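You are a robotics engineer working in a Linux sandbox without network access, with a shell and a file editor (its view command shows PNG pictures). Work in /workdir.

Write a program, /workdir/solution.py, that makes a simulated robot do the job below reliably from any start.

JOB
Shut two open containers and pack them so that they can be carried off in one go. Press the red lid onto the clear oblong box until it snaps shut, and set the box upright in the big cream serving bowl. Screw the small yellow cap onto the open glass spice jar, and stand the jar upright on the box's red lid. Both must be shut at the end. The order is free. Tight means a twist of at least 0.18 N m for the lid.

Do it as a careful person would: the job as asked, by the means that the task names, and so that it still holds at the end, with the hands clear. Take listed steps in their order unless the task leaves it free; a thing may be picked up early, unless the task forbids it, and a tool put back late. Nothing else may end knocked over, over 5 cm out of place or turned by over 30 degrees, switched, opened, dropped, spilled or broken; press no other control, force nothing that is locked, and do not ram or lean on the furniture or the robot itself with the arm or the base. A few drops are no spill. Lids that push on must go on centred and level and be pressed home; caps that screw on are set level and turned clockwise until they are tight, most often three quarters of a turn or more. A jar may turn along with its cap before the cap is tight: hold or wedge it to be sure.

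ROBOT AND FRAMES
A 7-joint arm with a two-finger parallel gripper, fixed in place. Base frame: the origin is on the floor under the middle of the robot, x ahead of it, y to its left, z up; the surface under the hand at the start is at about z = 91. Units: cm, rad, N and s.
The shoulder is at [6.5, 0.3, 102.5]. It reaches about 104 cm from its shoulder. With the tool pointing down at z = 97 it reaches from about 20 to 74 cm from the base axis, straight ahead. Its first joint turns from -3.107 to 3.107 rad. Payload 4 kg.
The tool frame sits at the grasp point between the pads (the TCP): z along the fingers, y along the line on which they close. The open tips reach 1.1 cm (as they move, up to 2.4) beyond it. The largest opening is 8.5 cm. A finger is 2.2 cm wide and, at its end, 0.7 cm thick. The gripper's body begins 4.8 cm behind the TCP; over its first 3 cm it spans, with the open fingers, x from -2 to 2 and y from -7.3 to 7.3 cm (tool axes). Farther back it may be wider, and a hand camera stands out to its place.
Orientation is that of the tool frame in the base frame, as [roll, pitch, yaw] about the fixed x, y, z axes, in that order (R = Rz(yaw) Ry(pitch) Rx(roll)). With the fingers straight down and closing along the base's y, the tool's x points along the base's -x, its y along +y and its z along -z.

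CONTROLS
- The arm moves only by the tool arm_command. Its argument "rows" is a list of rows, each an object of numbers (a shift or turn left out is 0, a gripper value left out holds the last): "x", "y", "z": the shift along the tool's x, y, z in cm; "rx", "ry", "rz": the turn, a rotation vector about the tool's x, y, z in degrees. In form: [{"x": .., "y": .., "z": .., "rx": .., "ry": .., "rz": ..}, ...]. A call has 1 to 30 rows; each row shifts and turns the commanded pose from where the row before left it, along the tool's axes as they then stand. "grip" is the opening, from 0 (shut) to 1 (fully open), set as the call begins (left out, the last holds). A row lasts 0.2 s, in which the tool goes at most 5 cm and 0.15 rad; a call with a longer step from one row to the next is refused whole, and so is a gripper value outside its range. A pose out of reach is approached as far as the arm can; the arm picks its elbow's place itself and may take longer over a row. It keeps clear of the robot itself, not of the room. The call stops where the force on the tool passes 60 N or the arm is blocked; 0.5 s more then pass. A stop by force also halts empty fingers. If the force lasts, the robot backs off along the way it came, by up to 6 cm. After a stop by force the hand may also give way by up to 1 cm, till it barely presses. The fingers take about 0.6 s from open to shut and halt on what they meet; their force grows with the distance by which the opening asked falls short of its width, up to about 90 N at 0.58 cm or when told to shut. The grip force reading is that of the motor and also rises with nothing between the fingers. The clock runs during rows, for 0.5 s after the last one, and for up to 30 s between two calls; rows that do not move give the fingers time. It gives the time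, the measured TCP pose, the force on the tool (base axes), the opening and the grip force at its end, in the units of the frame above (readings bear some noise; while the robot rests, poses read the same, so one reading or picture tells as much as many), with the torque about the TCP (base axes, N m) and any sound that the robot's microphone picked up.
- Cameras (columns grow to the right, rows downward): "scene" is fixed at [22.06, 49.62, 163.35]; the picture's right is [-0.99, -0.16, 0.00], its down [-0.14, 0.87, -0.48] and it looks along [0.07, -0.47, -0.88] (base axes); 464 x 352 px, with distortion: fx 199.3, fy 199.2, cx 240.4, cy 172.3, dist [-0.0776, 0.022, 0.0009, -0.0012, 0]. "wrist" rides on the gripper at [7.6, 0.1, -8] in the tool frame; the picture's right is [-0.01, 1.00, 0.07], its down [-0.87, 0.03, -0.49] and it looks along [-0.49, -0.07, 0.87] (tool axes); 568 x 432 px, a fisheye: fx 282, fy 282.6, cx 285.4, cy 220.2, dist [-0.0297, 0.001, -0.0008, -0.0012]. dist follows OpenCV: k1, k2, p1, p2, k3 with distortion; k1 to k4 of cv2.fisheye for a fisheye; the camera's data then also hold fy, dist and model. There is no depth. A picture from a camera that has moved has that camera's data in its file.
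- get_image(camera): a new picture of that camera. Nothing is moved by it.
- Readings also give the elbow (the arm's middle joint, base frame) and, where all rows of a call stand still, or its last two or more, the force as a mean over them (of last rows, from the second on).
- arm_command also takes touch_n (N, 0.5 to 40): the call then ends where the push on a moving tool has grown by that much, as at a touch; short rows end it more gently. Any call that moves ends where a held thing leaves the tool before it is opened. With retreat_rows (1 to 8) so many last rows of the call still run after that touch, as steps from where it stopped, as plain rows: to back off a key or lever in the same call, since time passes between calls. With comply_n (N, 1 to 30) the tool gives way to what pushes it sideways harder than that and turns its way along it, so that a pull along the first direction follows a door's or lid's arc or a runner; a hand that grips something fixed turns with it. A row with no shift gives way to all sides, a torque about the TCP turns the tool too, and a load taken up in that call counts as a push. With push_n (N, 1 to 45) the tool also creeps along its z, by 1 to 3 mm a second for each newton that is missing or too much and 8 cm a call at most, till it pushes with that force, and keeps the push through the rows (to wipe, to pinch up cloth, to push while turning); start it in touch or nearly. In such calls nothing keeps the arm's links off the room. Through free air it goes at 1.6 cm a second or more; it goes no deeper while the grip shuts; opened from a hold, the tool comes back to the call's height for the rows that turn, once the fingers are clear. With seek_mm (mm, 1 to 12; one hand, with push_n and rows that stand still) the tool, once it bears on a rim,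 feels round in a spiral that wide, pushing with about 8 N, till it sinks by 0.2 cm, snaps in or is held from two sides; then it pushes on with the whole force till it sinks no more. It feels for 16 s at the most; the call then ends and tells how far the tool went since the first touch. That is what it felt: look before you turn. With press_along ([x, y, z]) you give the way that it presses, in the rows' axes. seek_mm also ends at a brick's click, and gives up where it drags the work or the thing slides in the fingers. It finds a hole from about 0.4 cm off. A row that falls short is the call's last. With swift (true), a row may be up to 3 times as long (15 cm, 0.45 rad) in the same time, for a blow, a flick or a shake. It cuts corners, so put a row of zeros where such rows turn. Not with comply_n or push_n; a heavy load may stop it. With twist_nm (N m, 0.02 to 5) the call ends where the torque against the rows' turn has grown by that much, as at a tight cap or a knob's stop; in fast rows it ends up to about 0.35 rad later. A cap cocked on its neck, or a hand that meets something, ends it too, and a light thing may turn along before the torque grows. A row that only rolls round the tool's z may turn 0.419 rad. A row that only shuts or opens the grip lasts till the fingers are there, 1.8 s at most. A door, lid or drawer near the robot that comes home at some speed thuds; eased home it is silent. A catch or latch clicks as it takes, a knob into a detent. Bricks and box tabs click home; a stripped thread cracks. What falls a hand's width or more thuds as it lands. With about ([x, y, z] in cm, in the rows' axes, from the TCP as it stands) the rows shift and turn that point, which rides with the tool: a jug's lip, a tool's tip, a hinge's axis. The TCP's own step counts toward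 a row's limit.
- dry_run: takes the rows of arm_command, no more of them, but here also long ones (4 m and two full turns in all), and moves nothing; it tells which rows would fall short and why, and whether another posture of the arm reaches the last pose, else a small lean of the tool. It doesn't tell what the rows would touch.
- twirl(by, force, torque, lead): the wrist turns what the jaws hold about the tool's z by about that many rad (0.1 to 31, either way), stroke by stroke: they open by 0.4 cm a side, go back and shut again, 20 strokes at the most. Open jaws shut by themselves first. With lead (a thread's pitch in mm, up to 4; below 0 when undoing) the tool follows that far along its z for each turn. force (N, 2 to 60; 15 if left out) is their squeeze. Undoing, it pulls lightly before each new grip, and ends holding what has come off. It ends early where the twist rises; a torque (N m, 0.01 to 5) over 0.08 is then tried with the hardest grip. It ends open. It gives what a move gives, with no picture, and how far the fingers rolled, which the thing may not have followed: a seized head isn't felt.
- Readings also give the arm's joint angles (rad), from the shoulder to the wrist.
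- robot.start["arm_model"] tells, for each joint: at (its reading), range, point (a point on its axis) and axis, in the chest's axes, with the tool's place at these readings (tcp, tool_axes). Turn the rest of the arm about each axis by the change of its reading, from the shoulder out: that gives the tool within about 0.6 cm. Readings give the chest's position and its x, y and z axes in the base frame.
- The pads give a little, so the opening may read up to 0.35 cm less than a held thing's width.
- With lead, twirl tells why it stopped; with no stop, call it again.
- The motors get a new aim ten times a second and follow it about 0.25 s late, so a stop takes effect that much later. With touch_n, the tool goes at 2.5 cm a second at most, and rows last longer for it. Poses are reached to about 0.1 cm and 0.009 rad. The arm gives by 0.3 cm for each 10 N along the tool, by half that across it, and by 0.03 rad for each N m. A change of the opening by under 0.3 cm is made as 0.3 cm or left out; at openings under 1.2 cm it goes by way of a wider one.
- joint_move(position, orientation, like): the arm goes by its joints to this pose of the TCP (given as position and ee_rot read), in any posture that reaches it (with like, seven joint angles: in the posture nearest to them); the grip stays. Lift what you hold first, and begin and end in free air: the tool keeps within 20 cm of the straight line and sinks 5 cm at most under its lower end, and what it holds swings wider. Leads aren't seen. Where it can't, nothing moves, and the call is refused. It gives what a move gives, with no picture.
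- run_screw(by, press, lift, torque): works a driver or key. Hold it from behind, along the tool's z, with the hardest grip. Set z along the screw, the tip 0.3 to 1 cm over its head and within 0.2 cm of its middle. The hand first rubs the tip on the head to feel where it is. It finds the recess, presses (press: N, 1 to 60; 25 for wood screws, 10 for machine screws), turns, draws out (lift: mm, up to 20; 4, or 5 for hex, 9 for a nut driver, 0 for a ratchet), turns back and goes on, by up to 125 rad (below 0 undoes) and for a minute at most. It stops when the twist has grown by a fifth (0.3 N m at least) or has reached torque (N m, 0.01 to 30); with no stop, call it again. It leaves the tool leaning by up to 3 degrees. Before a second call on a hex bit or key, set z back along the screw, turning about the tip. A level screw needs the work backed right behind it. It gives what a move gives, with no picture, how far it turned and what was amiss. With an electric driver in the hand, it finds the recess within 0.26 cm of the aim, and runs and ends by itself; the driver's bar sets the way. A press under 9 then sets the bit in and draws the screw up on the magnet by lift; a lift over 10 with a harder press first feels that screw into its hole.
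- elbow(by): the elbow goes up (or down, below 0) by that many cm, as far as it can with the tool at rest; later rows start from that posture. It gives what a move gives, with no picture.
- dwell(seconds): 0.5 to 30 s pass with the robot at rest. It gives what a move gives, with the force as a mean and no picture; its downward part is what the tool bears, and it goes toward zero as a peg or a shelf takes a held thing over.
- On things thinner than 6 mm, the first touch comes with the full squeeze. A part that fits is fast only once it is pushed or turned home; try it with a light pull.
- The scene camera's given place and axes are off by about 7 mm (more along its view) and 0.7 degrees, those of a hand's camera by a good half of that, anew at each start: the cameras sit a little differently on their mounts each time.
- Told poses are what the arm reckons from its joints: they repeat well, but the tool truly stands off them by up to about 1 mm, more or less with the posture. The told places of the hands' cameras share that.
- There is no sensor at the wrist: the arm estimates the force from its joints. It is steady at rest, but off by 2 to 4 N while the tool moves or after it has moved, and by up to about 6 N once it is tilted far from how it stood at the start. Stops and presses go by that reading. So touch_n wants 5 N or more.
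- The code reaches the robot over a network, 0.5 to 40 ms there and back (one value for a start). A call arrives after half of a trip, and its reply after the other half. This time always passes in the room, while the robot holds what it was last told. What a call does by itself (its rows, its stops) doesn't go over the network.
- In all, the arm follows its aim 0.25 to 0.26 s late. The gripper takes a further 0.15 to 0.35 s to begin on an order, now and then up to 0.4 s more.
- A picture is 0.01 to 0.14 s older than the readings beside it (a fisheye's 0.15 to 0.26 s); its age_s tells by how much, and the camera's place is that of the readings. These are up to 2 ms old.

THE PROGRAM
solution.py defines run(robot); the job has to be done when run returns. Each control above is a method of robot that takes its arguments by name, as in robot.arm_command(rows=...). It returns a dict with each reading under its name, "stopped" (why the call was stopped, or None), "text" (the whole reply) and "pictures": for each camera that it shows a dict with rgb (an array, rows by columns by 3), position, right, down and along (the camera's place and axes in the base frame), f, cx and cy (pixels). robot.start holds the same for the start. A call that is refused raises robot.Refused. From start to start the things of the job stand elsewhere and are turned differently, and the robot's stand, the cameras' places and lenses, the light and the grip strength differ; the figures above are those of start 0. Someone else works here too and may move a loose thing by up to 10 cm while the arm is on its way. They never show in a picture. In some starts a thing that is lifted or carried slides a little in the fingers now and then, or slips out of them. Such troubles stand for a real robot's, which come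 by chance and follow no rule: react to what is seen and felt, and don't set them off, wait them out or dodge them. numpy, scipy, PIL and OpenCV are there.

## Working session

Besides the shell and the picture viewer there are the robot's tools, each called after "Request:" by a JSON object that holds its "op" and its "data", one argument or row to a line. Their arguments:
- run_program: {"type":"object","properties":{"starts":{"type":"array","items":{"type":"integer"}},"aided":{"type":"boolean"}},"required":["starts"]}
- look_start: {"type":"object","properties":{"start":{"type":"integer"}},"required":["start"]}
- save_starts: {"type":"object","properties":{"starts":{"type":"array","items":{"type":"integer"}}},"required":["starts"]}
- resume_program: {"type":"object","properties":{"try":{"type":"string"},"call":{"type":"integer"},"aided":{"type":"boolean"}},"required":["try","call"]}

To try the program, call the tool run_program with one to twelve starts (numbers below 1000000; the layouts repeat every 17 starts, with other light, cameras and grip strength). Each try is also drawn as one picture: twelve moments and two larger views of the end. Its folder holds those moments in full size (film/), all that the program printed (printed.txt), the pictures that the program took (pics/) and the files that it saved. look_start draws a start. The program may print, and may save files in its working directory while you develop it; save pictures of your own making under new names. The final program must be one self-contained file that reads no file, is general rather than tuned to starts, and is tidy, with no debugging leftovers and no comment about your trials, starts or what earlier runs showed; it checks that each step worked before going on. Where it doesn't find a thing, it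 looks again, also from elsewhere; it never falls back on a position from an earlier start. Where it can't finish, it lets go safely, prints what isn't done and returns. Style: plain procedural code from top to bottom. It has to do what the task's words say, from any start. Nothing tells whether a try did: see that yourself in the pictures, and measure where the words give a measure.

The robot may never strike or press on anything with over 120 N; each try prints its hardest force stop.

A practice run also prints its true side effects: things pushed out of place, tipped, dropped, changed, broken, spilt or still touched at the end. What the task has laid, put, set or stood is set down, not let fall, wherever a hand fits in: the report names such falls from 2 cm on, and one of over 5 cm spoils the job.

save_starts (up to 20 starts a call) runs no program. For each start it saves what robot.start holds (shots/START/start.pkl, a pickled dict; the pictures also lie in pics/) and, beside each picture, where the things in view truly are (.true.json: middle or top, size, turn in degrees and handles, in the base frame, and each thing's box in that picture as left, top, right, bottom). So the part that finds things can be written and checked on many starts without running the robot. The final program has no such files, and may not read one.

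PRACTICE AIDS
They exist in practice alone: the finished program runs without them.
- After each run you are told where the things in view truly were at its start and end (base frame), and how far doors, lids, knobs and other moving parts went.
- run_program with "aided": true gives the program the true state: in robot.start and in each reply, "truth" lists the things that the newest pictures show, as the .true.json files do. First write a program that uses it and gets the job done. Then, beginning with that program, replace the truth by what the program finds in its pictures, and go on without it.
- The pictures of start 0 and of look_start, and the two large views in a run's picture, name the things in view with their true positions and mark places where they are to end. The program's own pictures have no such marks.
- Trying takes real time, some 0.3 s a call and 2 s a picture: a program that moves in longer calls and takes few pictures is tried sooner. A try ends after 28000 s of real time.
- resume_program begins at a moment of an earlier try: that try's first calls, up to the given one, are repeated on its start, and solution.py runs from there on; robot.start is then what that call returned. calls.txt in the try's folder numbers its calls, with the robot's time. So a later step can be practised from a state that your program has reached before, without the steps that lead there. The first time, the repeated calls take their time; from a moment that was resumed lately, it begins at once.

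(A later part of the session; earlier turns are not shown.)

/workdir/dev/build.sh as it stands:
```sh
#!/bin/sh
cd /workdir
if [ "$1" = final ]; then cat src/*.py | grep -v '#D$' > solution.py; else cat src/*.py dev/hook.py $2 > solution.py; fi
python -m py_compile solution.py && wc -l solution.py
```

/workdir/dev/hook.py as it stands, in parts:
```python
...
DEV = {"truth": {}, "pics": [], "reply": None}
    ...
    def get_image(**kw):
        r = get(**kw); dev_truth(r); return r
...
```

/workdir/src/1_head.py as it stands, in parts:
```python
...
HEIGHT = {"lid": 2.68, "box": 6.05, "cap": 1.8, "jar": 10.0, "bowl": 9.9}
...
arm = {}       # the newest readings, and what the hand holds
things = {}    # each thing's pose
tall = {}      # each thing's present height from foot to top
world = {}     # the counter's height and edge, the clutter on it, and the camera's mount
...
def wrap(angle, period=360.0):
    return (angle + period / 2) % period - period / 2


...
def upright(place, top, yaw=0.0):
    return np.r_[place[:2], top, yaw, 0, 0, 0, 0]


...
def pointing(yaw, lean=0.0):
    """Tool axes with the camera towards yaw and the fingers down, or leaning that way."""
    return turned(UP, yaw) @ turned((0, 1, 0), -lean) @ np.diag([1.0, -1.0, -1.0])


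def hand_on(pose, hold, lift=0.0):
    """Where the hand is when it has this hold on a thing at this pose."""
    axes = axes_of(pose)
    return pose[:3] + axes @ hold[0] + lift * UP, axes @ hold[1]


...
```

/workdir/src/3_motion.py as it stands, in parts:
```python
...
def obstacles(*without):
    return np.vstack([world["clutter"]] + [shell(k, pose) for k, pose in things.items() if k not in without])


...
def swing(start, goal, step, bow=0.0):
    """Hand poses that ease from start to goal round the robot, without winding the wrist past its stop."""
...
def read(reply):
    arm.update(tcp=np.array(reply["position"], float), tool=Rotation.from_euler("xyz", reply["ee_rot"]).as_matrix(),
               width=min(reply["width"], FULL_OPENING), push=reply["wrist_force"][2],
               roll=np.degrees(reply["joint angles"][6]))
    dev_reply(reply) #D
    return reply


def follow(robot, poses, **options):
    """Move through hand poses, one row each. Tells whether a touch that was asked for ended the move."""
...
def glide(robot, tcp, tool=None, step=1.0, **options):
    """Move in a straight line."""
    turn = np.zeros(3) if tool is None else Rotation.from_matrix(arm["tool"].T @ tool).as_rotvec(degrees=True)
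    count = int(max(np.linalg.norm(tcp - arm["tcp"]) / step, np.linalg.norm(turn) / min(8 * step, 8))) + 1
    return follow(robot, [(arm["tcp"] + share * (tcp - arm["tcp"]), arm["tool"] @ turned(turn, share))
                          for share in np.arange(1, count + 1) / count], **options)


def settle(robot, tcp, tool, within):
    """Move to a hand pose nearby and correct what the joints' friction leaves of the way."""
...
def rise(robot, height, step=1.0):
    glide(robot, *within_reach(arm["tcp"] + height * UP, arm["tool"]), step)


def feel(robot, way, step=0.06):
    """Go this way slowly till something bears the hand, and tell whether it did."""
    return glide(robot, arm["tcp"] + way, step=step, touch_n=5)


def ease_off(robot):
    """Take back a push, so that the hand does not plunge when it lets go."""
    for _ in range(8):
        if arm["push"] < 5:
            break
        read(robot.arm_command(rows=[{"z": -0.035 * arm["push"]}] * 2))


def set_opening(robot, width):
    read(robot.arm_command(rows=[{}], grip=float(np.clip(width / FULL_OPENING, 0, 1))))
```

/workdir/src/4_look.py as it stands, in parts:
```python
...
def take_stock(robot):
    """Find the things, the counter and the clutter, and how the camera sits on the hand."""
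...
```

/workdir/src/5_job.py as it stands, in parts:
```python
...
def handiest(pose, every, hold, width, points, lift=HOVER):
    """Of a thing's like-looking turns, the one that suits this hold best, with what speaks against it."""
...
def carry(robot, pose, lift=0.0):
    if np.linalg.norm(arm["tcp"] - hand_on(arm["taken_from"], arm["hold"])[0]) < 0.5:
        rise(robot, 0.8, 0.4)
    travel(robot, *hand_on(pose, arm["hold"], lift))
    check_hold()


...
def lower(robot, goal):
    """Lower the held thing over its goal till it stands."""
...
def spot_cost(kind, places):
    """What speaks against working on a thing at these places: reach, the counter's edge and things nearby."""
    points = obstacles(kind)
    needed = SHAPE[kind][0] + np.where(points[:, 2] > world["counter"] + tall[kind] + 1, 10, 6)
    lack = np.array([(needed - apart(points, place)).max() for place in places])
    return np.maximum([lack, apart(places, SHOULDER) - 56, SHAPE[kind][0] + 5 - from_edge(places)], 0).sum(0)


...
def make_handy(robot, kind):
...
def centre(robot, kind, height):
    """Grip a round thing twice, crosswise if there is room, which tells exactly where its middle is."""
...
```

```bash
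cd /workdir && sed -n '/pressed/,$p' runs/031_start2/log.txt | cut -c1-250
```

```text
  pressed t 142.3 [53.76  7.79  8.7 ] F [-5.5, -4.3, 24.2] Mz 0.02 w 0.0 q7 -19 ('box', [53.9, 7.7, 94.3], -90.0, 0) ('lid', [53.9, 7.7, 97.2], 91.0, 0) 
   spot bowl 0.83
 #23 refine share 0.94 bowl [ 53.3  -27.3  101.11] err [-0.2  -0.   -0.19 -0.  ] [ 0.    0.   -0.04 -0.27] tilt 0
   spot lid 0.92
 #25 refine share 1.00 lid [53.91  7.72 97.98] err [ 0.02 -0.01 -0.02 -0.6 ] [-0.23  0.33 -0.   -0.01] tilt 0
   choose lid [0.2, 0.2, 0.8, 0.8, 0.8, 0.8]
 #26 refine share 1.00 lid [54.01  7.81 98.25] err [-0.1   0.11  0.25 -0.6 ] [ 0.72 -0.12 -0.05 -0.06] tilt 0
  touch t 178.5 [53.89  7.7   8.76] F [0.0, -3.2, -0.8] Mz -0.03 w 0.0 q7 65 ('box', [53.9, 7.7, 94.3], -90.0, 0) ('lid', [53.9, 7.7, 97.2], 91.0, 0) stopped in row 26: the force on the tool chan
   gripped lid 1.2 1.2 32.3
  pinched t 187.9 [49.69  7.7   8.81] F [2.0, -2.9, 0.0] Mz -0.15 w 1.2 q7 64 ('box', [54.0, 7.7, 94.3], -90.0, 0) ('lid', [54.0, 7.7, 97.2], 90.0, 0) 
 #27 refine share 0.94 bowl [ 53.24 -27.31 101.19] err [-0.26 -0.01 -0.11 -0.  ] [ 0.    0.   -0.02 -0.28] tilt 0
 #27 in hand share 1.00 lid [ 53.41 -27.35 103.36] err [ 0.05  0.09 -0.14  0.31] [-0.56  0.09  0.    0.  ] tilt 0
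 #27    expected lid [ 53.46 -27.25 103.44] err [ 0.05 -0.02 -0.06  0.26] [0.03 0.23 0.   0.  ] tilt 0
  down t 206.6 [ 55.45 -23.68  11.06] F [1.1, -4.6, 0.1] Mz -0.01 w 1.2 q7 -9 ('box', [53.2, -27.4, 96.7], 150.0, 2) ('lid', [53.3, -27.4, 99.6], -30.0, 2) ('bowl', [53.4, -27.3, 96.3], -95.0, 0) stopped in row 7: the force on the tool chang
  released t 208.7 [ 55.43 -23.68  12.47] F [-1.8, -2.0, -0.5] Mz -0.21 w 2.48 q7 -9 ('box', [53.2, -27.5, 96.7], 150.0, 2) ('lid', [53.3, -27.4, 99.6], -30.0, 2) ('bowl', [53.4, -27.3, 96.3], -95.0, 0) 
   spot lid 0.97
 #29 refine share 1.00 lid [ 53.28 -27.42 100.48] err [ 0.01  0.03 -0.12  0.17] [ 1.4   0.03  0.03 -0.03] tilt 2
   !! t 219.5 ['out of reach, approached as far as the arm can: row 3 (row 3: joint 6 at its end (1 is at the shoulder); short by 0.6 cm and 0.0 rad)']
   spot jar 0.6
 #31 refine share 0.69 jar [ 66.    -6.41 101.26] err [-0.1  -0.11 -0.04  0.  ] [0. 0. 0. 0.] tilt 0
   choose jar [0.2, 0.1, 0.6]
   gripped jar 4.28 4.28 14.1
  down t 256.7 [61.96 -6.    6.28] F [-0.1, -2.3, -1.0] Mz -0.07 w 4.28 q7 -27 ('jar', [62.0, -6.0, 96.3], -80.0, 0) stopped in row 18: the force on the tool chan
  released t 260.4 [57.97 -4.95 13.32] F [-0.7, -2.9, -3.2] Mz -0.02 w 7.52 q7 -23 ('jar', [62.0, -6.0, 96.3], -80.0, 0) 
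   spot jar 0.58
 #34 refine share 0.67 jar [ 62.01  -6.   101.24] err [ 0.01  0.   -0.06  0.  ] [0. 0. 0. 0.] tilt 0
   spot cap 0.97
 #36 refine share 1.00 cap [42.28 -2.12 93.06] err [ 0.08 -0.02 -0.04  0.  ] [ 0.    0.   -0.02 -0.05] tilt 0
centre cost jar 0.05 90
   gripped jar 4.28 4.28 13.4
   gripped jar 4.28 4.28 13.5
 #37 centred jar [ 62.05  -6.   101.24] err [-0.03 -0.04 -0.06  0.  ] [0. 0. 0. 0.] tilt 0
  released t 306.1 [62.01 -5.93 13.36] F [-2.1, -4.5, -1.3] Mz -0.05 w 7.56 q7 37 ('jar', [62.1, -6.0, 96.3], -81.0, 0) 
centre cost cap 0.05 90
 #38 refine share 1.00 cap [42.25 -2.26 93.06] err [ 0.15 -0.07 -0.04  0.  ] [0.   0.   0.02 0.  ] tilt 0
   gripped cap 3.92 3.92 20.8
   gripped cap 3.88 3.88 20.8
 #38 centred cap [42.3  -2.08 93.06] err [-0.01  0.02 -0.04  0.  ] [0. 0. 0. 0.] tilt 0
 #39 in hand share 1.00 cap [ 62.35  -6.12 105.02] err [ 0.12  0.15 -0.08  0.  ] [-0.11 -0.02  0.    0.  ] tilt 0
 #39    expected cap [ 62.14  -5.99 105.05] err [-0.01 -0.06 -0.05  0.  ] [-0.34 -0.    0.    0.  ] tilt 0
  cap over jar t 339.8 [62.02 -6.04 12.96] F [-0.3, -2.4, -1.7] Mz -0.02 w 3.88 q7 -6 ('jar', [62.1, -6.0, 96.3], -81.0, 0) ('cap', [62.1, -6.0, 102.6], -102.0, 0) 
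  cap touch t 348.4 [61.99 -6.01 11.41] F [-0.5, -2.6, -1.0] Mz -0.03 w 3.88 q7 -6 ('jar', [62.0, -6.0, 96.3], -80.0, 0) ('cap', [62.0, -6.0, 101.0], -102.0, 0) stopped in row 8: the force on the tool chang
  stroke t 365.0 [61.96 -6.03 11.16] F [-1.7, -2.5, 9.1] Mz 0.01 w 3.84 q7 -110 ('jar', [62.0, -6.0, 96.3], -80.0, 0) ('cap', [62.0, -6.0, 100.8], 38.0, 0) 
  stroke t 383.8 [61.94 -6.11 11.15] F [-2.0, -4.5, 10.0] Mz -0.15 w 3.92 q7 -108 ('jar', [62.0, -6.1, 96.3], 110.0, 0) ('cap', [61.9, -6.1, 100.7], 178.0, 0) 
   SLID cap [-0.15  0.01  0.18] tilt 0 t 392.4 w 6.08
  tighten 0.4 t 405.8 [62.13 -6.06 11.16] F [-2.8, -0.6, 0.1] Mz 0.02 w 3.88 q7 43 ('jar', [62.1, -6.1, 96.3], 54.0, 0) ('cap', [62.1, -6.1, 100.7], 122.0, 0) stopped in row 20: the torque grew by the amo
CHECK tight at 0.4
  released t 408.0 [62.14 -5.95 13.7 ] F [-0.3, -2.4, -2.0] Mz -0.16 w 6.04 q7 44 ('jar', [62.1, -6.1, 96.3], 54.0, 0) ('cap', [62.1, -6.1, 100.7], 122.0, 0) 
   spot cap 0.98
 #41 refine share 0.75 cap [ 62.22  -6.16 101.61] err [ 0.12 -0.06  0.01  0.  ] [ 0.    0.    0.02 -0.04] tilt 0
TROUBLE lost sight of cap {'name': 'lid', 'centre': [62.1, -6.1, 100.7], 'size': [3.9, 3.9, 1.8], 'yaw': 122.0, 'tilt': 0, 'foot_top_z': [99.8, 101.6]}
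   spot cap 0.97
 #53 refine share 0.77 cap [ 62.2   -6.16 101.61] err [ 0.1  -0.06  0.01  0.  ] [ 0.    0.    0.01 -0.01] tilt 0
   choose cap [0.2, 0.0, 0.4]
 #54 refine share 0.97 cap [ 62.11  -6.27 101.61] err [ 0.06 -0.17  0.01  0.  ] [ 0.    0.   -0.01 -0.01] tilt 0
   gripped cap 4.28 4.32 23.4
 #55 refine share 1.00 lid [ 53.33 -27.52 100.54] err [-0.09  0.09 -0.06  0.19] [ 0.72 -0.56  0.04 -0.01] tilt 2
  down t 488.4 [ 53.33 -27.41  17.64] F [0.5, -3.7, -1.5] Mz 0.06 w 4.28 q7 5 ('box', [53.2, -27.5, 96.7], 150.0, 2) ('jar', [53.2, -27.3, 107.6], 38.0, 1) ('lid', [53.3, -27.4, 99.6], -30.0, 2) ('bowl', [53.4, -27.3, 96.3], -95.0, 0) ('cap', [53.2, 
  released t 491.8 [ 49.61 -25.33  25.05] F [0.2, -1.7, -2.2] Mz -0.07 w 7.56 q7 2 ('box', [53.2, -27.5, 96.7], 151.0, 3) ('jar', [53.6, -26.7, 105.0], 42.0, 3) ('lid', [53.3, -27.4, 99.6], -29.0, 3) ('bowl', [53.4, -27.3, 96.3], -95.0, 0) ('cap', [5
   spot cap 0.75
 #57 refine share 0.58 cap [ 53.62 -26.09 112.95] err [-0.08  0.41  2.45  0.  ] [ 0.   0.  -0.2 -0.2] tilt 3
TROUBLE lost sight of cap {'name': 'lid', 'centre': [53.7, -26.5, 109.5], 'size': [3.9, 3.9, 1.8], 'yaw': 111.0, 'tilt': 3, 'foot_top_z': [108.5, 110.5]}
   spot cap 0.6
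 #69 refine share 0.28 cap [ 86.3   37.76 101.61] err [32.6  64.26 -8.89  0.  ] [ 0.    0.    0.06 -0.11] tilt 3
TROUBLE lost sight of cap {'name': 'lid', 'centre': [53.7, -26.5, 109.5], 'size': [3.9, 3.9, 1.8], 'yaw': 111.0, 'tilt': 3, 'foot_top_z': [108.5, 110.5]}
TROUBLE gave up (dev)
```

View /workdir/runs/031_start2/film.png

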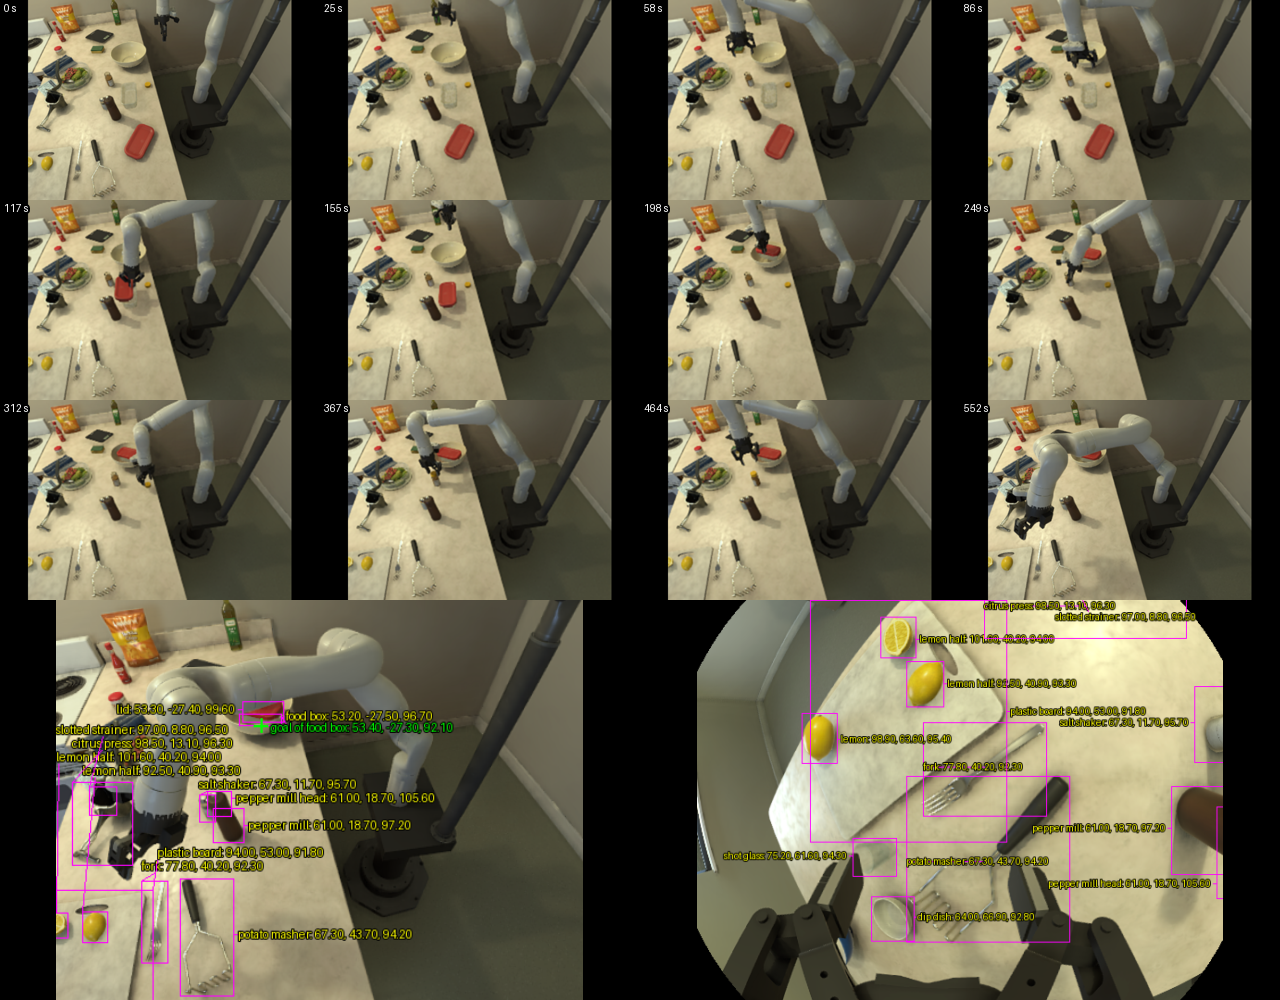

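```bash
cd /workdir && sed -n '/pressed/,$p' runs/031_start3/log.txt | grep -v "spot\|expected" | cut -c1-250 | sed -n '1,14p;24,60p'; echo ======; sed -n '/pressed/,$p' runs/031_start4/log.txt | grep -v "spot" | cut -c1-270 | head -32
```

```text
  pressed t 133.1 [49.83 12.19  8.79] F [-4.4, -2.2, 25.1] Mz 0.12 w 0.0 q7 1 ('box', [49.8, 12.2, 94.7], 85.0, 0) ('lid', [49.9, 12.2, 97.7], -96.0, 0) 
   !! t 135.2 ['heard: snap']
  pressed t 135.2 [49.81 12.18  8.67] F [-9.0, -3.2, 44.3] Mz 0.13 w 0.0 q7 1 ('box', [49.8, 12.2, 94.7], 85.0, 0) ('lid', [49.8, 12.2, 97.6], -96.0, 0) 
 #23 refine share 0.96 bowl [ 54.01 -21.2  101.73] err [-0.19 -0.    0.03 -0.  ] [ 0.    0.   -0.06 -0.06] tilt 0
 #25 refine share 1.00 lid [49.87 12.13 98.67] err [-0.07  0.02  0.17  0.31] [ 0.12 -0.17  0.01 -0.  ] tilt 0
   choose lid [0.1, 0.1, 0.7, 0.7, 0.7, 0.7]
 #26 refine share 1.00 lid [49.9  12.2  98.79] err [0.   0.   0.29 0.3 ] [ 0.44  0.05 -0.01 -0.03] tilt 0
  touch t 171.4 [49.88 12.18  8.73] F [-0.5, 0.4, 1.0] Mz 0.14 w 0.0 q7 69 ('box', [49.9, 12.2, 94.7], 85.0, 0) ('lid', [49.9, 12.2, 97.6], -96.0, 0) stopped in row 27: the force on the tool chan
   gripped lid 1.2 1.2 12.9
  pinched t 177.9 [45.63 12.52  8.82] F [-0.3, 0.6, 1.6] Mz 0.03 w 1.2 q7 67 ('box', [49.9, 12.2, 94.7], 84.0, 0) ('lid', [49.9, 12.2, 97.6], -96.0, 0) 
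   SLID lid [ 0.25 -2.69  7.09] tilt 0 t 180.7 w 1.0
   !! t 180.7 ['stopped in row 4: the held thing left the tool; the commanded pose is now the measured one']
TROUBLE stow_box stopped in row 4: the held thing left the tool; the commanded pose is now the measured one
  trouble t 180.7 [45.55 12.53 16.24] F [0.2, 0.8, 0.0] Mz -0.08 w 1.0 q7 67 ('box', [47.1, 12.8, 94.7], 99.0, 0) ('lid', [47.1, 12.8, 97.6], -81.0, 0) stopped in row 4: the held thing left the too
  down t 239.9 [ 52.   -24.85  11.29] F [1.3, -0.6, -0.2] Mz 0.18 w 1.2 q7 15 ('box', [54.3, -20.9, 97.2], -30.0, 1) ('lid', [54.3, -20.9, 100.1], 150.0, 1) ('bowl', [54.2, -21.1, 96.7], 88.0, 0) stopped in row 30: the force on the tool chan
  released t 242.0 [ 51.89 -24.96  12.6 ] F [0.4, 0.2, 0.3] Mz -0.01 w 2.44 q7 15 ('box', [54.3, -20.9, 97.2], -30.0, 1) ('lid', [54.2, -21.0, 100.1], 150.0, 1) ('bowl', [54.2, -21.1, 96.7], 88.0, 0) 
 #34 refine share 1.00 lid [ 54.23 -21.   101.21] err [-0.03 -0.02  0.11 -0.21] [-1.58  0.18  0.   -0.04] tilt 1
   !! t 253.8 ['out of reach, approached as far as the arm can: row 2 (row 2: joint 6 at its end (1 is at the shoulder); short by 0.7 cm and 0.0 rad)']
 #36 refine share 0.84 jar [ 70.67   9.05 101.69] err [-0.03 -0.15 -0.01 -0.  ] [0. 0. 0. 0.] tilt 0
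   choose jar [0.3, 0.2, 0.5]
   gripped jar 4.2 4.2 15.4
  down t 291.5 [62.06  6.97  6.24] F [1.6, 0.7, 1.6] Mz 0.14 w 4.2 q7 -16 ('jar', [62.2, 7.0, 96.7], 11.0, 0) stopped in row 17: the force on the tool chan
  released t 295.2 [58.01  6.99 13.29] F [2.8, 0.9, 1.1] Mz -0.06 w 7.56 q7 -15 ('jar', [62.2, 7.0, 96.7], 11.0, 0) 
 #39 refine share 0.81 jar [ 62.17   6.88 101.63] err [-0.03 -0.12 -0.07 -0.  ] [0. 0. 0. 0.] tilt 0
 #41 refine share 1.00 cap [49.78 -3.08 93.49] err [-0.02  0.02 -0.01  0.  ] [ 0.    0.    0.   -0.05] tilt 0
centre cost jar 0.05 90
   gripped jar 4.28 4.28 16.9
   gripped jar 4.28 4.28 16.5
 #42 centred jar [ 62.11   6.85 101.63] err [-0.1  -0.03 -0.07 -0.  ] [0. 0. 0. 0.] tilt 0
  released t 341.1 [62.1   6.88 13.24] F [0.1, 0.3, 0.7] Mz 0.01 w 7.56 q7 33 ('jar', [62.2, 6.8, 96.7], 11.0, 0) 
centre cost cap 6.33 90
 #43 refine share 1.00 cap [49.63 -3.07 93.49] err [ 0.01 -0.17 -0.01 -0.  ] [0.   0.   0.03 0.02] tilt 0
   gripped cap 3.92 3.92 24.5
   gripped cap 3.84 3.84 16.2
 #43 centred cap [49.74 -3.07 93.49] err [-0.02 -0.06 -0.01 -0.  ] [0. 0. 0. 0.] tilt 0
 #44 in hand share 1.00 cap [ 62.2    6.68 105.6 ] err [ 0.12  0.09  0.1  -0.  ] [-0.35  0.23  0.    0.  ] tilt 0
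  cap over jar t 381.3 [62.08  6.87 12.85] F [-0.6, 0.3, 0.5] Mz 0.11 w 3.84 q7 -10 ('jar', [62.2, 6.8, 96.7], 11.0, 0) ('cap', [62.1, 6.8, 102.9], -27.0, 0) 
  cap touch t 387.8 [62.08  6.87 11.41] F [-0.2, 0.3, 1.7] Mz 0.2 w 3.84 q7 -11 ('jar', [62.1, 6.8, 96.7], 11.0, 0) ('cap', [62.1, 6.8, 101.5], -27.0, 0) stopped in row 30: the force on the tool chan
  stroke t 402.1 [62.14  6.89 11.14] F [0.5, -0.1, 7.4] Mz 0.08 w 3.92 q7 -104 ('jar', [62.2, 6.9, 96.7], 9.0, 0) ('cap', [62.2, 6.9, 101.2], 113.0, 0) 
  stroke t 421.2 [62.13  6.92 11.12] F [-0.4, -0.4, 10.2] Mz 0.03 w 3.89 q7 -103 ('jar', [62.2, 7.0, 96.7], -159.0, 0) ('cap', [62.2, 7.0, 101.2], -108.0, 0) 
  tighten 0.4 t 443.1 [62.34  7.03 11.08] F [-0.3, -0.5, 44.3] Mz 0.17 w 3.89 q7 44 ('jar', [62.5, 7.0, 96.7], 140.0, 1) ('cap', [62.4, 7.0, 101.2], -168.0, 1) 
  tighten 0.35 t 459.8 [62.38  7.18 11.02] F [-0.9, -0.4, 44.1] Mz 0.17 w 3.89 q7 45 ('jar', [62.5, 7.2, 96.7], 80.0, 1) ('cap', [62.5, 7.2, 101.2], 132.0, 1) 
   SLID cap [ 0.01 -0.15  0.25] tilt 0 t 464.4 w 6.0
  tighten 0.3 t 475.1 [62.29  7.05 11.03] F [-0.4, -0.4, 45.5] Mz 0.24 w 3.92 q7 45 ('jar', [62.4, 7.0, 96.7], 21.0, 1) ('cap', [62.4, 7.0, 101.2], 73.0, 1) 
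  tighten 0.26 t 489.4 [62.24  7.07 11.04] F [-0.5, -0.6, 43.9] Mz 0.21 w 3.89 q7 45 ('jar', [62.4, 7.1, 96.7], -39.0, 0) ('cap', [62.3, 7.1, 101.2], 13.0, 1) 
  tighten 0.22 t 501.8 [62.31  7.14 11.07] F [-0.3, 0.4, 3.6] Mz 0.03 w 3.89 q7 79 ('jar', [62.4, 7.1, 96.7], -63.0, 1) ('cap', [62.4, 7.1, 101.2], -11.0, 1) stopped in row 9: the torque grew by the amou
CHECK tight at 0.22
  released t 504.1 [62.23  7.12 13.66] F [1.2, -0.4, 0.6] Mz -0.05 w 6.0 q7 80 ('jar', [62.3, 7.1, 96.7], -63.0, 0) ('cap', [62.3, 7.1, 101.1], -11.0, 0) 
 #46 refine share 0.97 cap [ 62.37   7.08 102.04] err [ 0.07 -0.02  0.04  0.  ] [0.   0.   0.02 0.01] tilt 0
   choose cap [0.2, 0.1, 0.4]
 #47 refine share 0.97 cap [ 62.27   7.05 102.04] err [-0.03 -0.05  0.04  0.  ] [ 0.    0.   -0.01  0.01] tilt 0
======
  pressed t 141.7 [60.84 -2.01  8.79] F [-3.4, -0.6, 25.6] Mz -0.02 w 0.0 q7 11 ('box', [60.8, -2.0, 93.8], 91.0, 0) ('lid', [60.8, -2.0, 96.8], 91.0, 0) 
   !! t 143.8 ['heard: snap']
  pressed t 143.8 [60.78 -2.02  8.7 ] F [-10.0, 0.0, 44.9] Mz -0.01 w 0.0 q7 11 ('box', [60.8, -2.0, 93.8], 91.0, 0) ('lid', [60.8, -2.0, 96.7], 91.0, 0) 
 #23 refine share 0.93 bowl [ 47.41 -40.34 100.71] err [-0.19  0.06 -0.09  0.  ] [ 0.    0.   -0.03 -0.21] tilt 0
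 #25 refine share 1.00 lid [60.79 -1.93 97.62] err [0.07 0.01 0.02 0.56] [ 0.16 -0.24  0.01  0.01] tilt 0
   choose lid [0.2, 0.2, 0.8, 0.8, 0.8, 0.8]
 #26 refine share 1.00 lid [60.81 -1.9  97.58] err [-0.1   0.01 -0.02  0.51] [0.16 0.08 0.08 0.06] tilt 0
  touch t 180.9 [60.89 -1.91  8.75] F [0.0, -1.8, 2.2] Mz 0.13 w 0.0 q7 -72 ('box', [60.8, -2.0, 93.8], 91.0, 0) ('lid', [60.8, -2.0, 96.7], 91.0, 0) stopped in row 27: the force on the tool chan
   gripped lid 1.2 1.2 17.2
  pinched t 189.7 [56.49 -2.05  8.91] F [1.4, -2.1, -0.6] Mz 0.1 w 1.2 q7 -71 ('box', [60.8, -2.0, 93.8], 91.0, 0) ('lid', [60.8, -2.0, 96.7], 91.0, 0) 
 #27 refine share 0.84 bowl [ 47.39 -40.36 100.7 ] err [-0.21  0.04 -0.1   0.  ] [ 0.    0.   -0.02 -0.23] tilt 0
 #27 in hand share 0.98 lid [ 47.51 -40.35 102.89] err [-0.03  0.04 -0.01  0.13] [-0.45 -0.    0.    0.  ] tilt 0
 #27    expected lid [ 47.43 -40.36 102.97] err [-0.08 -0.02  0.07  0.08] [ 0.03 -0.11  0.    0.  ] tilt 0
   SLID lid [ 0.04 -0.03 -0.41] tilt 6 t 209.6 w 1.2
  down t 209.6 [ 44.41 -43.33  10.9 ] F [0.6, 0.1, 0.6] Mz 0.11 w 1.2 q7 15 ('box', [47.7, -40.1, 96.3], 135.0, 6) ('lid', [47.5, -40.3, 99.2], 135.0, 6) ('bowl', [47.5, -40.3, 95.8], 175.0, 0) stopped in row 8: the force on the tool chang
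  released t 211.7 [ 44.45 -43.32  12.24] F [1.3, -0.7, -2.0] Mz -0.12 w 2.52 q7 14 ('box', [48.0, -39.8, 96.2], 135.0, 5) ('lid', [47.8, -40.0, 99.1], 135.0, 5) ('bowl', [47.5, -40.3, 95.8], 175.0, 0) 
 #29 refine share 1.00 lid [ 47.72 -40.03 100.22] err [ 0.03  0.08 -0.18  0.68] [-5.5   0.48  0.   -0.03] tilt 5
TROUBLE stow_box the box does not stand upright in the bowl
  trouble t 221.3 [ 48.34 -36.23  24.14] F [-0.3, -0.9, 0.0] Mz 0.05 w 2.52 q7 -63 ('box', [48.0, -39.8, 96.2], 135.0, 5) ('lid', [47.8, -40.0, 99.1], 135.0, 5) ('bowl', [47.5, -40.3, 95.8], 175.0, 0) 
 #31 refine share 0.91 bowl [ 47.29 -40.23 100.87] err [-0.21  0.07  0.07  0.  ] [ 0.    0.   -0.11 -0.29] tilt 0
 #33 refine share 1.00 lid [ 47.7  -40.03 100.08] err [ 0.05  0.09 -0.32  0.69] [-5.23  0.55  0.06  0.  ] tilt 5
   choose lid [0.0, 0.0, 0.6, 0.6, 0.6, 0.6]
 #34 refine share 1.00 lid [ 47.73 -40.    99.99] err [-0.05 -0.05 -0.41  0.45] [ 3.49 -0.11  0.06  0.04] tilt 5
  touch t 252.9 [ 47.76 -40.02  11.21] F [1.8, -1.2, 1.7] Mz 0.03 w 0.0 q7 8 ('box', [47.9, -39.8, 96.2], 135.0, 5) ('lid', [47.7, -40.0, 99.1], 135.0, 5) ('bowl', [47.5, -40.2, 95.8], 175.0, 0) stopped in row 25: the force on the tool chan
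   gripped lid 1.2 0.99 0.1
TROUBLE stow_box the lid slipped out of the fingers
  trouble t 259.4 [ 44.75 -43.07  11.29] F [0.7, -1.2, -0.9] Mz 0.14 w 0.99 q7 13 ('box', [47.9, -39.8, 96.2], 135.0, 5) ('lid', [47.7, -40.0, 99.1], 135.0, 5) ('bowl', [47.5, -40.2, 95.8], 175.0, 0) 
 #36 refine share 0.89 bowl [ 47.25 -40.16 100.75] err [-0.25  0.04 -0.05  0.  ] [ 0.    0.   -0.06 -0.25] tilt 0
 #38 refine share 1.00 lid [ 47.67 -39.95 100.18] err [ 0.06 -0.02 -0.32  0.68] [-5.44  0.82  0.02 -0.03] tilt 5
   choose lid [0.0, 0.0, 0.6, 0.6, 0.6, 0.6]
 #39 refine share 1.00 lid [ 47.72 -39.94  99.98] err [-0.03  0.06 -0.52  0.48] [ 4.   -0.42  0.06  0.05] tilt 5
  touch t 292.6 [ 47.68 -39.96  11.21] F [1.5, -3.5, 0.6] Mz 0.28 w 0.0 q7 6 ('box', [47.9, -39.8, 96.2], 135.0, 5) ('lid', [47.7, -39.9, 99.1], 135.0, 5) ('bowl', [47.4, -40.2, 95.8], 175.0, 0) stopped in row 24: the force on the tool chan
```

```bash
cd /workdir && python - <<'EOF'
import glob, json, collections
S=collections.defaultdict(set)
for f in glob.glob('shots/*/pics/*.true.json')+glob.glob('shots/*/*.true.json'):
    d=json.load(open(f))
    for t in (d if isinstance(d,list) else d.get('things',d)):
        if isinstance(t,dict) and t.get('name') in ('lid','food box','cumin jar','serving bowl','pepper mill') and 'size' in t: S[t['name']].add(tuple(t['size']))
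print(dict(S))
EOF
cat > dev/x5.py <<'EOF'

def ladder(robot, name, push=45):
    opts = dict(push_n=push) if push else {}
    def press():
        if push: read(robot.arm_command(rows=[{}] * 6, **opts))
    press()
    M = []
    for d in (1, -1, 1, -1, 1):
        M.append(read(robot.arm_command(rows=[{"rz": 3.0 * d}] * 4, **opts))["moment"][2])
    out, twist, misses = [], 0.05 if not push else 0.14, 0
    while misses < 2 and twist < 1.5:
        ease_off(robot); press()
        r = read(robot.arm_command(rows=[{"rz": 2.0}] * 6, twist_nm=twist, **opts))
        hit = bool(r["stopped"])
        misses = 0 if hit else misses + 1
        out.append("%.2f%s" % (twist, "+" if hit else "-"))
        twist *= 1.2
    print("RES", name, "rest swing/2 %.2f" % (np.mean(np.abs(np.diff(M))) / 2), *out[-4:], "z %.1f" % (arm["tcp"][2] - world["counter"]), "tilt", DEV["truth"]["jar"]["tilt"], file=DEV["out"])
    ease_off(robot)

def dev_run(robot):
    arm.update(held=None); tall.update(HEIGHT)
    world.update(counter=91.0, mount=np.zeros(6), clutter=np.zeros((0, 3)))
    read(robot.start)
    take_stock(robot)
    if spot_cost("jar", things["jar"][None, :3])[0] > 2: make_handy(robot, "jar")
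    centre(robot, "jar", 6.8)
    home = things["jar"].copy()
    set_opening(robot, 0)
    ladder(robot, "counter")
    for kind, floor in (("lid", 2.31), ("box", 0.3), ("bowl", 0.8)):
        set_opening(robot, arm["gripped"] + 0.4); set_opening(robot, arm["gripped"] - 0.2)
        goal = upright(np.array(DEV["truth"][kind]["centre"]), world["counter"] + 10 + floor)
        goal = handiest(goal, 15, arm["hold"], 4.3, obstacles("jar", kind))[1]
        rise(robot, 1, 0.4)
        carry(robot, goal, 11 if kind == "bowl" else 7)
        if kind == "lid": ladder(robot, "air", 0)
        glide(robot, hand_on(goal, arm["hold"], 1.0)[0])
        lower(robot, goal)
        set_opening(robot, 0)
        ladder(robot, kind)
EOF
dev/build.sh dev dev/x5.py
```

```text
{'food box': {(16.2, 9.0, 6.1)}, 'serving bowl': {(8.8, 8.8), (25.0, 24.6, 10.0)}, 'cumin jar': {(4.3, 4.3, 10.0)}, 'lid': {(3.9, 3.9, 1.8), (17.0, 9.8, 1.7)}, 'pepper mill': {(5.6, 5.6, 11.9)}}
1317 solution.py
```

Request:
{"op": "run_program", "data": {
  "starts": [2,3,4],
  "aided": true
}}

```text
start 2: the program ran to its end; ended at 309 s after 175 calls; force stops 0; side effects: cumin jar is still touched; picture: runs/032_start2/film.png
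truly, at the start (base frame, cm): food box middle [53.2, 7.3, 94.3], turned -89.0 degrees; serving bowl top [53.5, -27.3, 92.1], turned -95.0 degrees; cumin jar middle [66.1, -6.3, 96.3], turned -65.0 degrees; lid middle [48.4, 34.8, 93.1], turned -120.0 degrees; serving bowl middle [53.5, -27.3, 96.3], turned -95.0 degrees; lid middle [42.2, -2.1, 92.2], turned -57.0 degrees
truly, at the end (base frame, cm): food box middle [53.3, 7.3, 94.3], turned -89.0 degrees; serving bowl top [53.8, -27.4, 92.1], turned -95.0 degrees; cumin jar middle [53.3, -26.7, 97.1], turned 69.0 degrees; lid middle [47.3, 34.5, 93.1], turned -121.0 degrees; serving bowl middle [53.8, -27.4, 96.3], turned -95.0 degrees; lid middle [42.2, -2.1, 92.2], turned -57.0 degrees; peeled avocado half middle [84.9, -16.7, 93.2]; sponge middle [80.9, -46.8, 92.9]; avocado chunk middle [89.4, -17.8, 93.9]; peeled avocado half middle [90.5, -22.4, 93.2]; peeled avocado half middle [89.1, -13.4, 95.3]; peeled avocado half middle [87.6, -9.8, 93.2]; clear food tub middle [91.6, -15.6, 94.9], turned -84.0 degrees; white tub lid middle [91.7, -15.7, 91.8], turned -84.0 degrees; salt shaker middle [67.3, 11.7, 95.7], turned -84.0 degrees; flat avocado slice middle [94.2, -19.6, 95.1]
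truly, parts that move: pepper mill head turns from 0 (shut) to 360 (open) degrees: 0 at the start, 0 to 0 on the way, 0 at the end; citrus press lever turns from 143 (shut) to 0 (open) degrees: -0 at the start, -0 to -0 on the way, -0 at the end
RES counter rest swing/2 0.14 0.24+ 0.29+ 0.35- 0.42- z 6.8 tilt 1
RES air rest swing/2 0.07 0.05+ 0.06+ 0.07- 0.09- z 16.1 tilt 2
RES lid rest swing/2 0.17 0.24- 0.29+ 0.35- 0.42- z 8.9 tilt 1
RES box rest swing/2 0.02 0.14+ 0.17- 0.20- z 7.1 tilt 2
RES bowl rest swing/2 0.10 0.14- 0.17- z 7.7 tilt 1
   SLID jar [-0.08  0.2  -0.24] tilt 0 t 168.0 w 4.6
   SLID jar [-0.06 -0.22  0.02] tilt 0 t 169.1 w 4.2
   SLID jar [-0.12 -0.16  0.1 ] tilt 0 t 236.4 w 4.6
   SLID jar [-0.35 -0.09  0.34] tilt 1 t 273.5 w 4.6
end t 308.9 pictures 18 cpu 13

start 3: the program crashed; ended at 244 s after 133 calls; force stops 0; side effects: cumin jar is still touched; picture: runs/032_start3/film.png
truly, at the start (base frame, cm): food box middle [49.3, 12.6, 94.7], turned 85.0 degrees; serving bowl top [54.2, -21.2, 92.5], turned 88.0 degrees; cumin jar middle [70.7, 9.2, 96.7], turned 56.0 degrees; lid middle [49.5, 34.3, 93.5], turned -120.0 degrees; lid middle [49.8, -3.1, 92.6], turned -42.0 degrees; pepper mill head middle [64.7, 22.6, 106.0], turned to 0.0 degrees (shut 0.0, open 360.0); pepper mill middle [64.7, 22.6, 97.6], turned -32.0 degrees; serving bowl middle [54.2, -21.2, 96.7], turned 88.0 degrees; salt shaker middle [72.7, 17.5, 96.1], turned -38.0 degrees
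truly, at the end (base frame, cm): food box middle [49.3, 12.6, 94.7], turned 85.0 degrees; serving bowl top [54.2, -21.2, 92.5], turned 88.0 degrees; cumin jar middle [49.3, 12.6, 104.4], turned 0.0 degrees; lid middle [50.3, 34.7, 93.5], turned -121.0 degrees; pepper mill head middle [64.7, 22.6, 106.0], turned to 0.0 degrees (shut 0.0, open 360.0); lid middle [49.8, -3.1, 92.6], turned -42.0 degrees; pepper mill middle [64.7, 22.6, 97.6], turned -32.0 degrees; salt shaker middle [72.7, 17.5, 96.1], turned -38.0 degrees; serving bowl middle [54.2, -21.2, 96.7], turned 88.0 degrees; potato masher middle [68.0, 44.8, 94.7], turned 119.0 degrees
truly, parts that move: pepper mill head turns from 0 (shut) to 360 (open) degrees: 0 at the start, 0 to 0 on the way, 0 at the end; kitchen scale tare button slides from 0 (shut) to 2 (open) mm: -0 at the start, -0 to -0 on the way, -0 at the end; citrus press lever turns from 143 (shut) to 0 (open) degrees: -0 at the start, -0 to -0 on the way, -0 at the end
RES counter rest swing/2 0.13 0.20+ 0.24+ 0.29- 0.35- z 6.8 tilt 3
RES air rest swing/2 0.03 0.05+ 0.06- 0.07- z 16.0 tilt 6
RES lid rest swing/2 0.09 0.24+ 0.29+ 0.35- 0.42- z 8.8 tilt 6

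end t 243.8 pictures 18 cpu 11
Traceback (most recent call last):
  File "solution.py", line 1274, in run
    try: dev_run(robot)
         ~~~~~~~^^^^^^^
  File "solution.py", line 1312, in dev_run
    carry(robot, goal, 11 if kind == "bowl" else 7)
    ~~~~~^^^^^^^^^^^^^^^^^^^^^^^^^^^^^^^^^^^^^^^^^^
  File "solution.py", line 875, in carry
    check_hold()
    ~~~~~~~~~~^^
  File "solution.py", line 798, in check_hold
    raise Trouble(f"the {arm['held']} slipped out of the fingers")
<run_path>.Trouble: the jar slipped out of the fingers

start 4: the program crashed; ended at 194 s after 98 calls; force stops 0; side effects: cumin jar is still touched; picture: runs/032_start4/film.png
truly, at the start (base frame, cm): food box middle [60.2, -2.5, 93.8], turned 91.0 degrees; serving bowl top [47.6, -40.4, 91.6], turned 175.0 degrees; cumin jar middle [70.2, -5.9, 95.8], turned 1.0 degrees; lid middle [42.7, 30.0, 92.6], turned -102.0 degrees; pepper mill head middle [66.2, 19.4, 105.1], turned to 0.0 degrees (shut 0.0, open 360.0); pepper mill middle [66.2, 19.4, 96.7], turned -122.0 degrees
truly, at the end (base frame, cm): food box middle [60.2, -2.5, 93.8], turned 91.0 degrees; serving bowl top [47.6, -40.4, 91.6], turned 175.0 degrees; cumin jar middle [42.9, 30.0, 98.5], turned -41.0 degrees; lid middle [42.7, 30.0, 92.6], turned -102.0 degrees; pepper mill middle [66.2, 19.4, 96.7], turned -122.0 degrees; pepper mill head middle [66.2, 19.4, 105.1], turned to 0.0 degrees (shut 0.0, open 360.0); potato masher middle [70.3, 37.7, 93.8], turned 114.0 degrees; salt shaker middle [72.0, 10.1, 95.2], turned -100.0 degrees; fork middle [81.0, 30.7, 91.9], turned 91.0 degrees
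truly, parts that move: pepper mill head turns from 0 (shut) to 360 (open) degrees: 0 at the start, 0 to 0 on the way, 0 at the end; citrus press lever turns from 143 (shut) to 0 (open) degrees: -0 at the start, -0 to -0 on the way, -0 at the end
RES counter rest swing/2 0.16 0.17+ 0.20+ 0.24- 0.29- z 5.4 tilt 2
RES air rest swing/2 0.05 0.05- 0.06- z 16.3 tilt 1
   SLID jar [ 0.03  0.07 -1.18] tilt 0 t 133.4 w 4.29
   SLID jar [ 0.13 -0.07 -0.26] tilt 0 t 162.7 w 4.73
end t 194.0 pictures 18 cpu 11
Traceback (most recent call last):
  File "solution.py", line 1274, in run
    try: dev_run(robot)
         ~~~~~~~^^^^^^^
  File "solution.py", line 1315, in dev_run
    lower(robot, goal)
    ~~~~~^^^^^^^^^^^^^
  File "solution.py", line 896, in lower
    raise Trouble(f"nothing bears the {arm['held']}")
<run_path>.Trouble: nothing bears the jar
```

```bash
cd /workdir && grep -n "42[0-9]\.[0-9]" runs/031_start3/calls.txt | cut -c1-160 | head; cat > dev/x6.py <<'EOF'

def dev_run(robot):
    arm.update(held=None); tall.update(HEIGHT)
    world.update(counter=91.0, mount=np.zeros(6), clutter=np.zeros((0, 3)))
    read(robot.start)
    robot.get_image(camera="wrist")
    T = DEV["truth"]
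    rel = lambda: int(wrap(T["cap"]["yaw"] - T["jar"]["yaw"]))
    def turn(push, step, n):
        read(robot.arm_command(rows=[{}] * 6, push_n=push))
        return read(robot.arm_command(rows=[{"rz": step}] * n, push_n=push))
    tcp = arm["tcp"].copy()
    for tight in (10, 25, 45, 45):
        ease_off(robot); set_opening(robot, 6)
        follow(robot, swing((tcp, arm["tool"]), (tcp, pointing(0)), 2)); settle(robot, tcp, pointing(0), 0.07)
        set_opening(robot, 0)
        turn(10, 5.0, 6); a = rel()
        turn(tight, 3.0, 8); base = rel()
        out = []
        for push in (3, 6, 10, 15, 20, 25, 30, 35, 40, 45):
            r = turn(push, -3.0, 4)
            out.append("%d:%d(%.2f)" % (push, rel(), r["moment"][2]))
            if abs(rel() - base) > 5: break
        print("RES", tight, a, base, *out, file=DEV["out"])
EOF
dev/build.sh dev dev/x6.py
```

```text
202:202 421.2 s arm_command
203:203 422.1 s arm_command
204:204 423.5 s arm_command
1300 solution.py
```

Request:
{"op": "resume_program", "data": {
  "try": "031_start3",
  "call": 202,
  "aided": true
}}

```text
start 3: the program ran to its end; ended at 538 s after 77 calls; force stops 0; side effects: cumin jar/cap is still touched; picture: runs/033_start3/film.png
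truly, at the start (base frame, cm): food box middle [49.3, 12.6, 94.7], turned 85.0 degrees; serving bowl top [54.2, -21.2, 92.5], turned 88.0 degrees; cumin jar middle [70.7, 9.2, 96.7], turned 56.0 degrees; lid middle [49.5, 34.3, 93.5], turned -120.0 degrees; lid middle [49.8, -3.1, 92.6], turned -42.0 degrees; pepper mill head middle [64.7, 22.6, 106.0], turned to 0.0 degrees (shut 0.0, open 360.0); pepper mill middle [64.7, 22.6, 97.6], turned -32.0 degrees; serving bowl middle [54.2, -21.2, 96.7], turned 88.0 degrees; salt shaker middle [72.7, 17.5, 96.1], turned -38.0 degrees
truly, at the end (base frame, cm): food box middle [54.3, -21.0, 97.2], turned -30.0 degrees; cumin jar middle [62.1, 6.9, 96.7], turned -149.0 degrees; lid middle [54.2, -21.1, 100.1], turned 150.0 degrees; lid middle [62.1, 6.9, 101.2], turned -84.0 degrees; pepper mill head middle [64.7, 22.6, 106.0], turned to 0.0 degrees (shut 0.0, open 360.0); salt shaker middle [72.7, 17.5, 96.1], turned -38.0 degrees; pepper mill middle [64.7, 22.6, 97.6], turned -32.0 degrees; serving bowl middle [54.2, -21.2, 96.7], turned 88.0 degrees; peeled avocado half middle [89.2, -5.7, 93.6]; peeled avocado half middle [86.6, -12.6, 93.6]; citrus press lever middle [95.5, 5.3, 104.7], turned to -0.0 degrees (shut 143.0, open 0.0); peeled avocado half middle [90.7, -9.3, 95.7]; potato masher middle [68.0, 44.8, 94.7], turned 119.0 degrees; avocado chunk middle [91.1, -13.6, 94.4]; clear food tub middle [93.3, -11.5, 95.3], turned -83.0 degrees; tomato piece middle [95.6, -8.0, 96.0]
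truly, parts that move: pepper mill head turns from 0 (shut) to 360 (open) degrees: 0 at the start, 0 to 0 on the way, 0 at the end; kitchen scale tare button slides from 0 (shut) to 2 (open) mm: -0 at the start, -0 to -0 on the way, -0 at the end; citrus press lever turns from 143 (shut) to 0 (open) degrees: -0 at the start, -0 to -0 on the way, -0 at the end
RES 10 52 52 3:52(0.03) 6:52(-0.01) 10:52(0.05) 15:52(-0.02) 20:60(-0.03)
RES 25 55 52 3:52(-0.05) 6:52(0.04) 10:53(0.01) 15:54(-0.17) 20:64(-0.08)
RES 45 58 52 3:52(-0.01) 6:52(-0.01) 10:53(-0.07) 15:55(-0.05) 20:64(-0.02)
RES 45 56 51 3:52(-0.03) 6:52(0.06) 10:53(-0.08) 15:54(-0.10) 20:65(-0.10)

end t 537.6 pictures 0 cpu 1
```

```bash
cd /workdir && grep -n " 38[0-9]\.[0-9]" runs/031_start2/calls.txt | cut -c1-160 | head -4
```

```text
180:180 383.8 s arm_command
181:181 384.7 s arm_command
182:182 385.9 s arm_command
```

Request:
{"op": "resume_program", "data": {
  "try": "031_start2",
  "call": 180,
  "aided": true
}}

```text
start 2: the program ran to its end; ended at 457 s after 48 calls; force stops 0; side effects: cumin jar/cap is still touched; picture: runs/034_start2/film.png
truly, at the start (base frame, cm): food box middle [53.2, 7.3, 94.3], turned -89.0 degrees; serving bowl top [53.5, -27.3, 92.1], turned -95.0 degrees; cumin jar middle [66.1, -6.3, 96.3], turned -65.0 degrees; lid middle [48.4, 34.8, 93.1], turned -120.0 degrees; serving bowl middle [53.5, -27.3, 96.3], turned -95.0 degrees; lid middle [42.2, -2.1, 92.2], turned -57.0 degrees
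truly, at the end (base frame, cm): food box middle [53.2, -27.5, 96.7], turned 150.0 degrees; serving bowl top [53.4, -27.3, 92.1], turned -95.0 degrees; cumin jar middle [62.1, -6.1, 96.3], turned -43.0 degrees; lid middle [53.3, -27.4, 99.6], turned -30.0 degrees; lid middle [62.2, -6.1, 100.7], turned 34.0 degrees; salt shaker middle [67.3, 11.7, 95.7], turned -84.0 degrees; serving bowl middle [53.4, -27.3, 96.3], turned -95.0 degrees; pepper mill head middle [61.0, 18.7, 105.6], turned to 0.0 degrees (shut 0.0, open 360.0); pepper mill middle [61.0, 18.7, 97.2], turned -133.0 degrees; peeled avocado half middle [84.9, -16.7, 93.2]; peeled avocado half middle [87.6, -9.8, 93.2]; peeled avocado half middle [89.1, -13.4, 95.3]; avocado chunk middle [89.4, -17.8, 93.9]; clear food tub middle [91.6, -15.6, 94.9], turned -84.0 degrees; citrus press lever middle [93.9, 1.2, 104.3], turned to -0.0 degrees (shut 143.0, open 0.0); white tub lid middle [91.7, -15.7, 91.8], turned -84.0 degrees
truly, parts that move: pepper mill head turns from 0 (shut) to 360 (open) degrees: 0 at the start, 0 to 0 on the way, 0 at the end; citrus press lever turns from 143 (shut) to 0 (open) degrees: -0 at the start, -0 to -0 on the way, -0 at the end
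RES 10 69 69 3:73(-0.13) 6:85(-0.09)
RES 25 69 68 3:73(-0.26) 6:85(-0.23)
RES 45 69 68 3:78(-0.11)
RES 45 69 68 3:77(-0.01)

end t 457.4 pictures 0 cpu 1
```

```bash
cd /workdir
cat > dev/x7.py <<'EOF'

def dev_run(robot):
    arm.update(held=None); tall.update(HEIGHT)
    world.update(counter=91.0, mount=np.zeros(6), clutter=np.zeros((0, 3)))
    read(robot.start)
    robot.get_image(camera="wrist")
    T = DEV["truth"]
    def show(tag, r):
        print("RES", tag, "F", np.array(r["wrist_force"]) @ arm["tool"], "M", np.array(r["moment"]) @ arm["tool"], "jar", (np.array(T["jar"]["centre"]) - j0) @ t0, T["jar"]["tilt"], "tcp", (arm["tcp"] - p0) @ t0, "lean", np.degrees(arm["tool"][:, 2] @ t0)[:2], file=DEV["out"])
    p0, t0, j0 = arm["tcp"], arm["tool"], np.array(T["jar"]["centre"])
    show("start", DEV["reply"])
    show("push", read(robot.arm_command(rows=[{}] * 8, push_n=30)))
    for d in (1, 1, -1, -1, -1, -1, 1, 1, 1, -1):
        show("drag %d" % d, read(robot.arm_command(rows=[{"y": 0.2 * d}] * 4, push_n=30)))
    ease_off(robot); rise(robot, 0.6, 0.3)
    for d in (1, -1, 1, -1):
        show("air %d" % d, read(robot.arm_command(rows=[{"y": 0.2 * d}] * 4)))
EOF
dev/build.sh dev dev/x7.py
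```

```text
1293 solution.py
```

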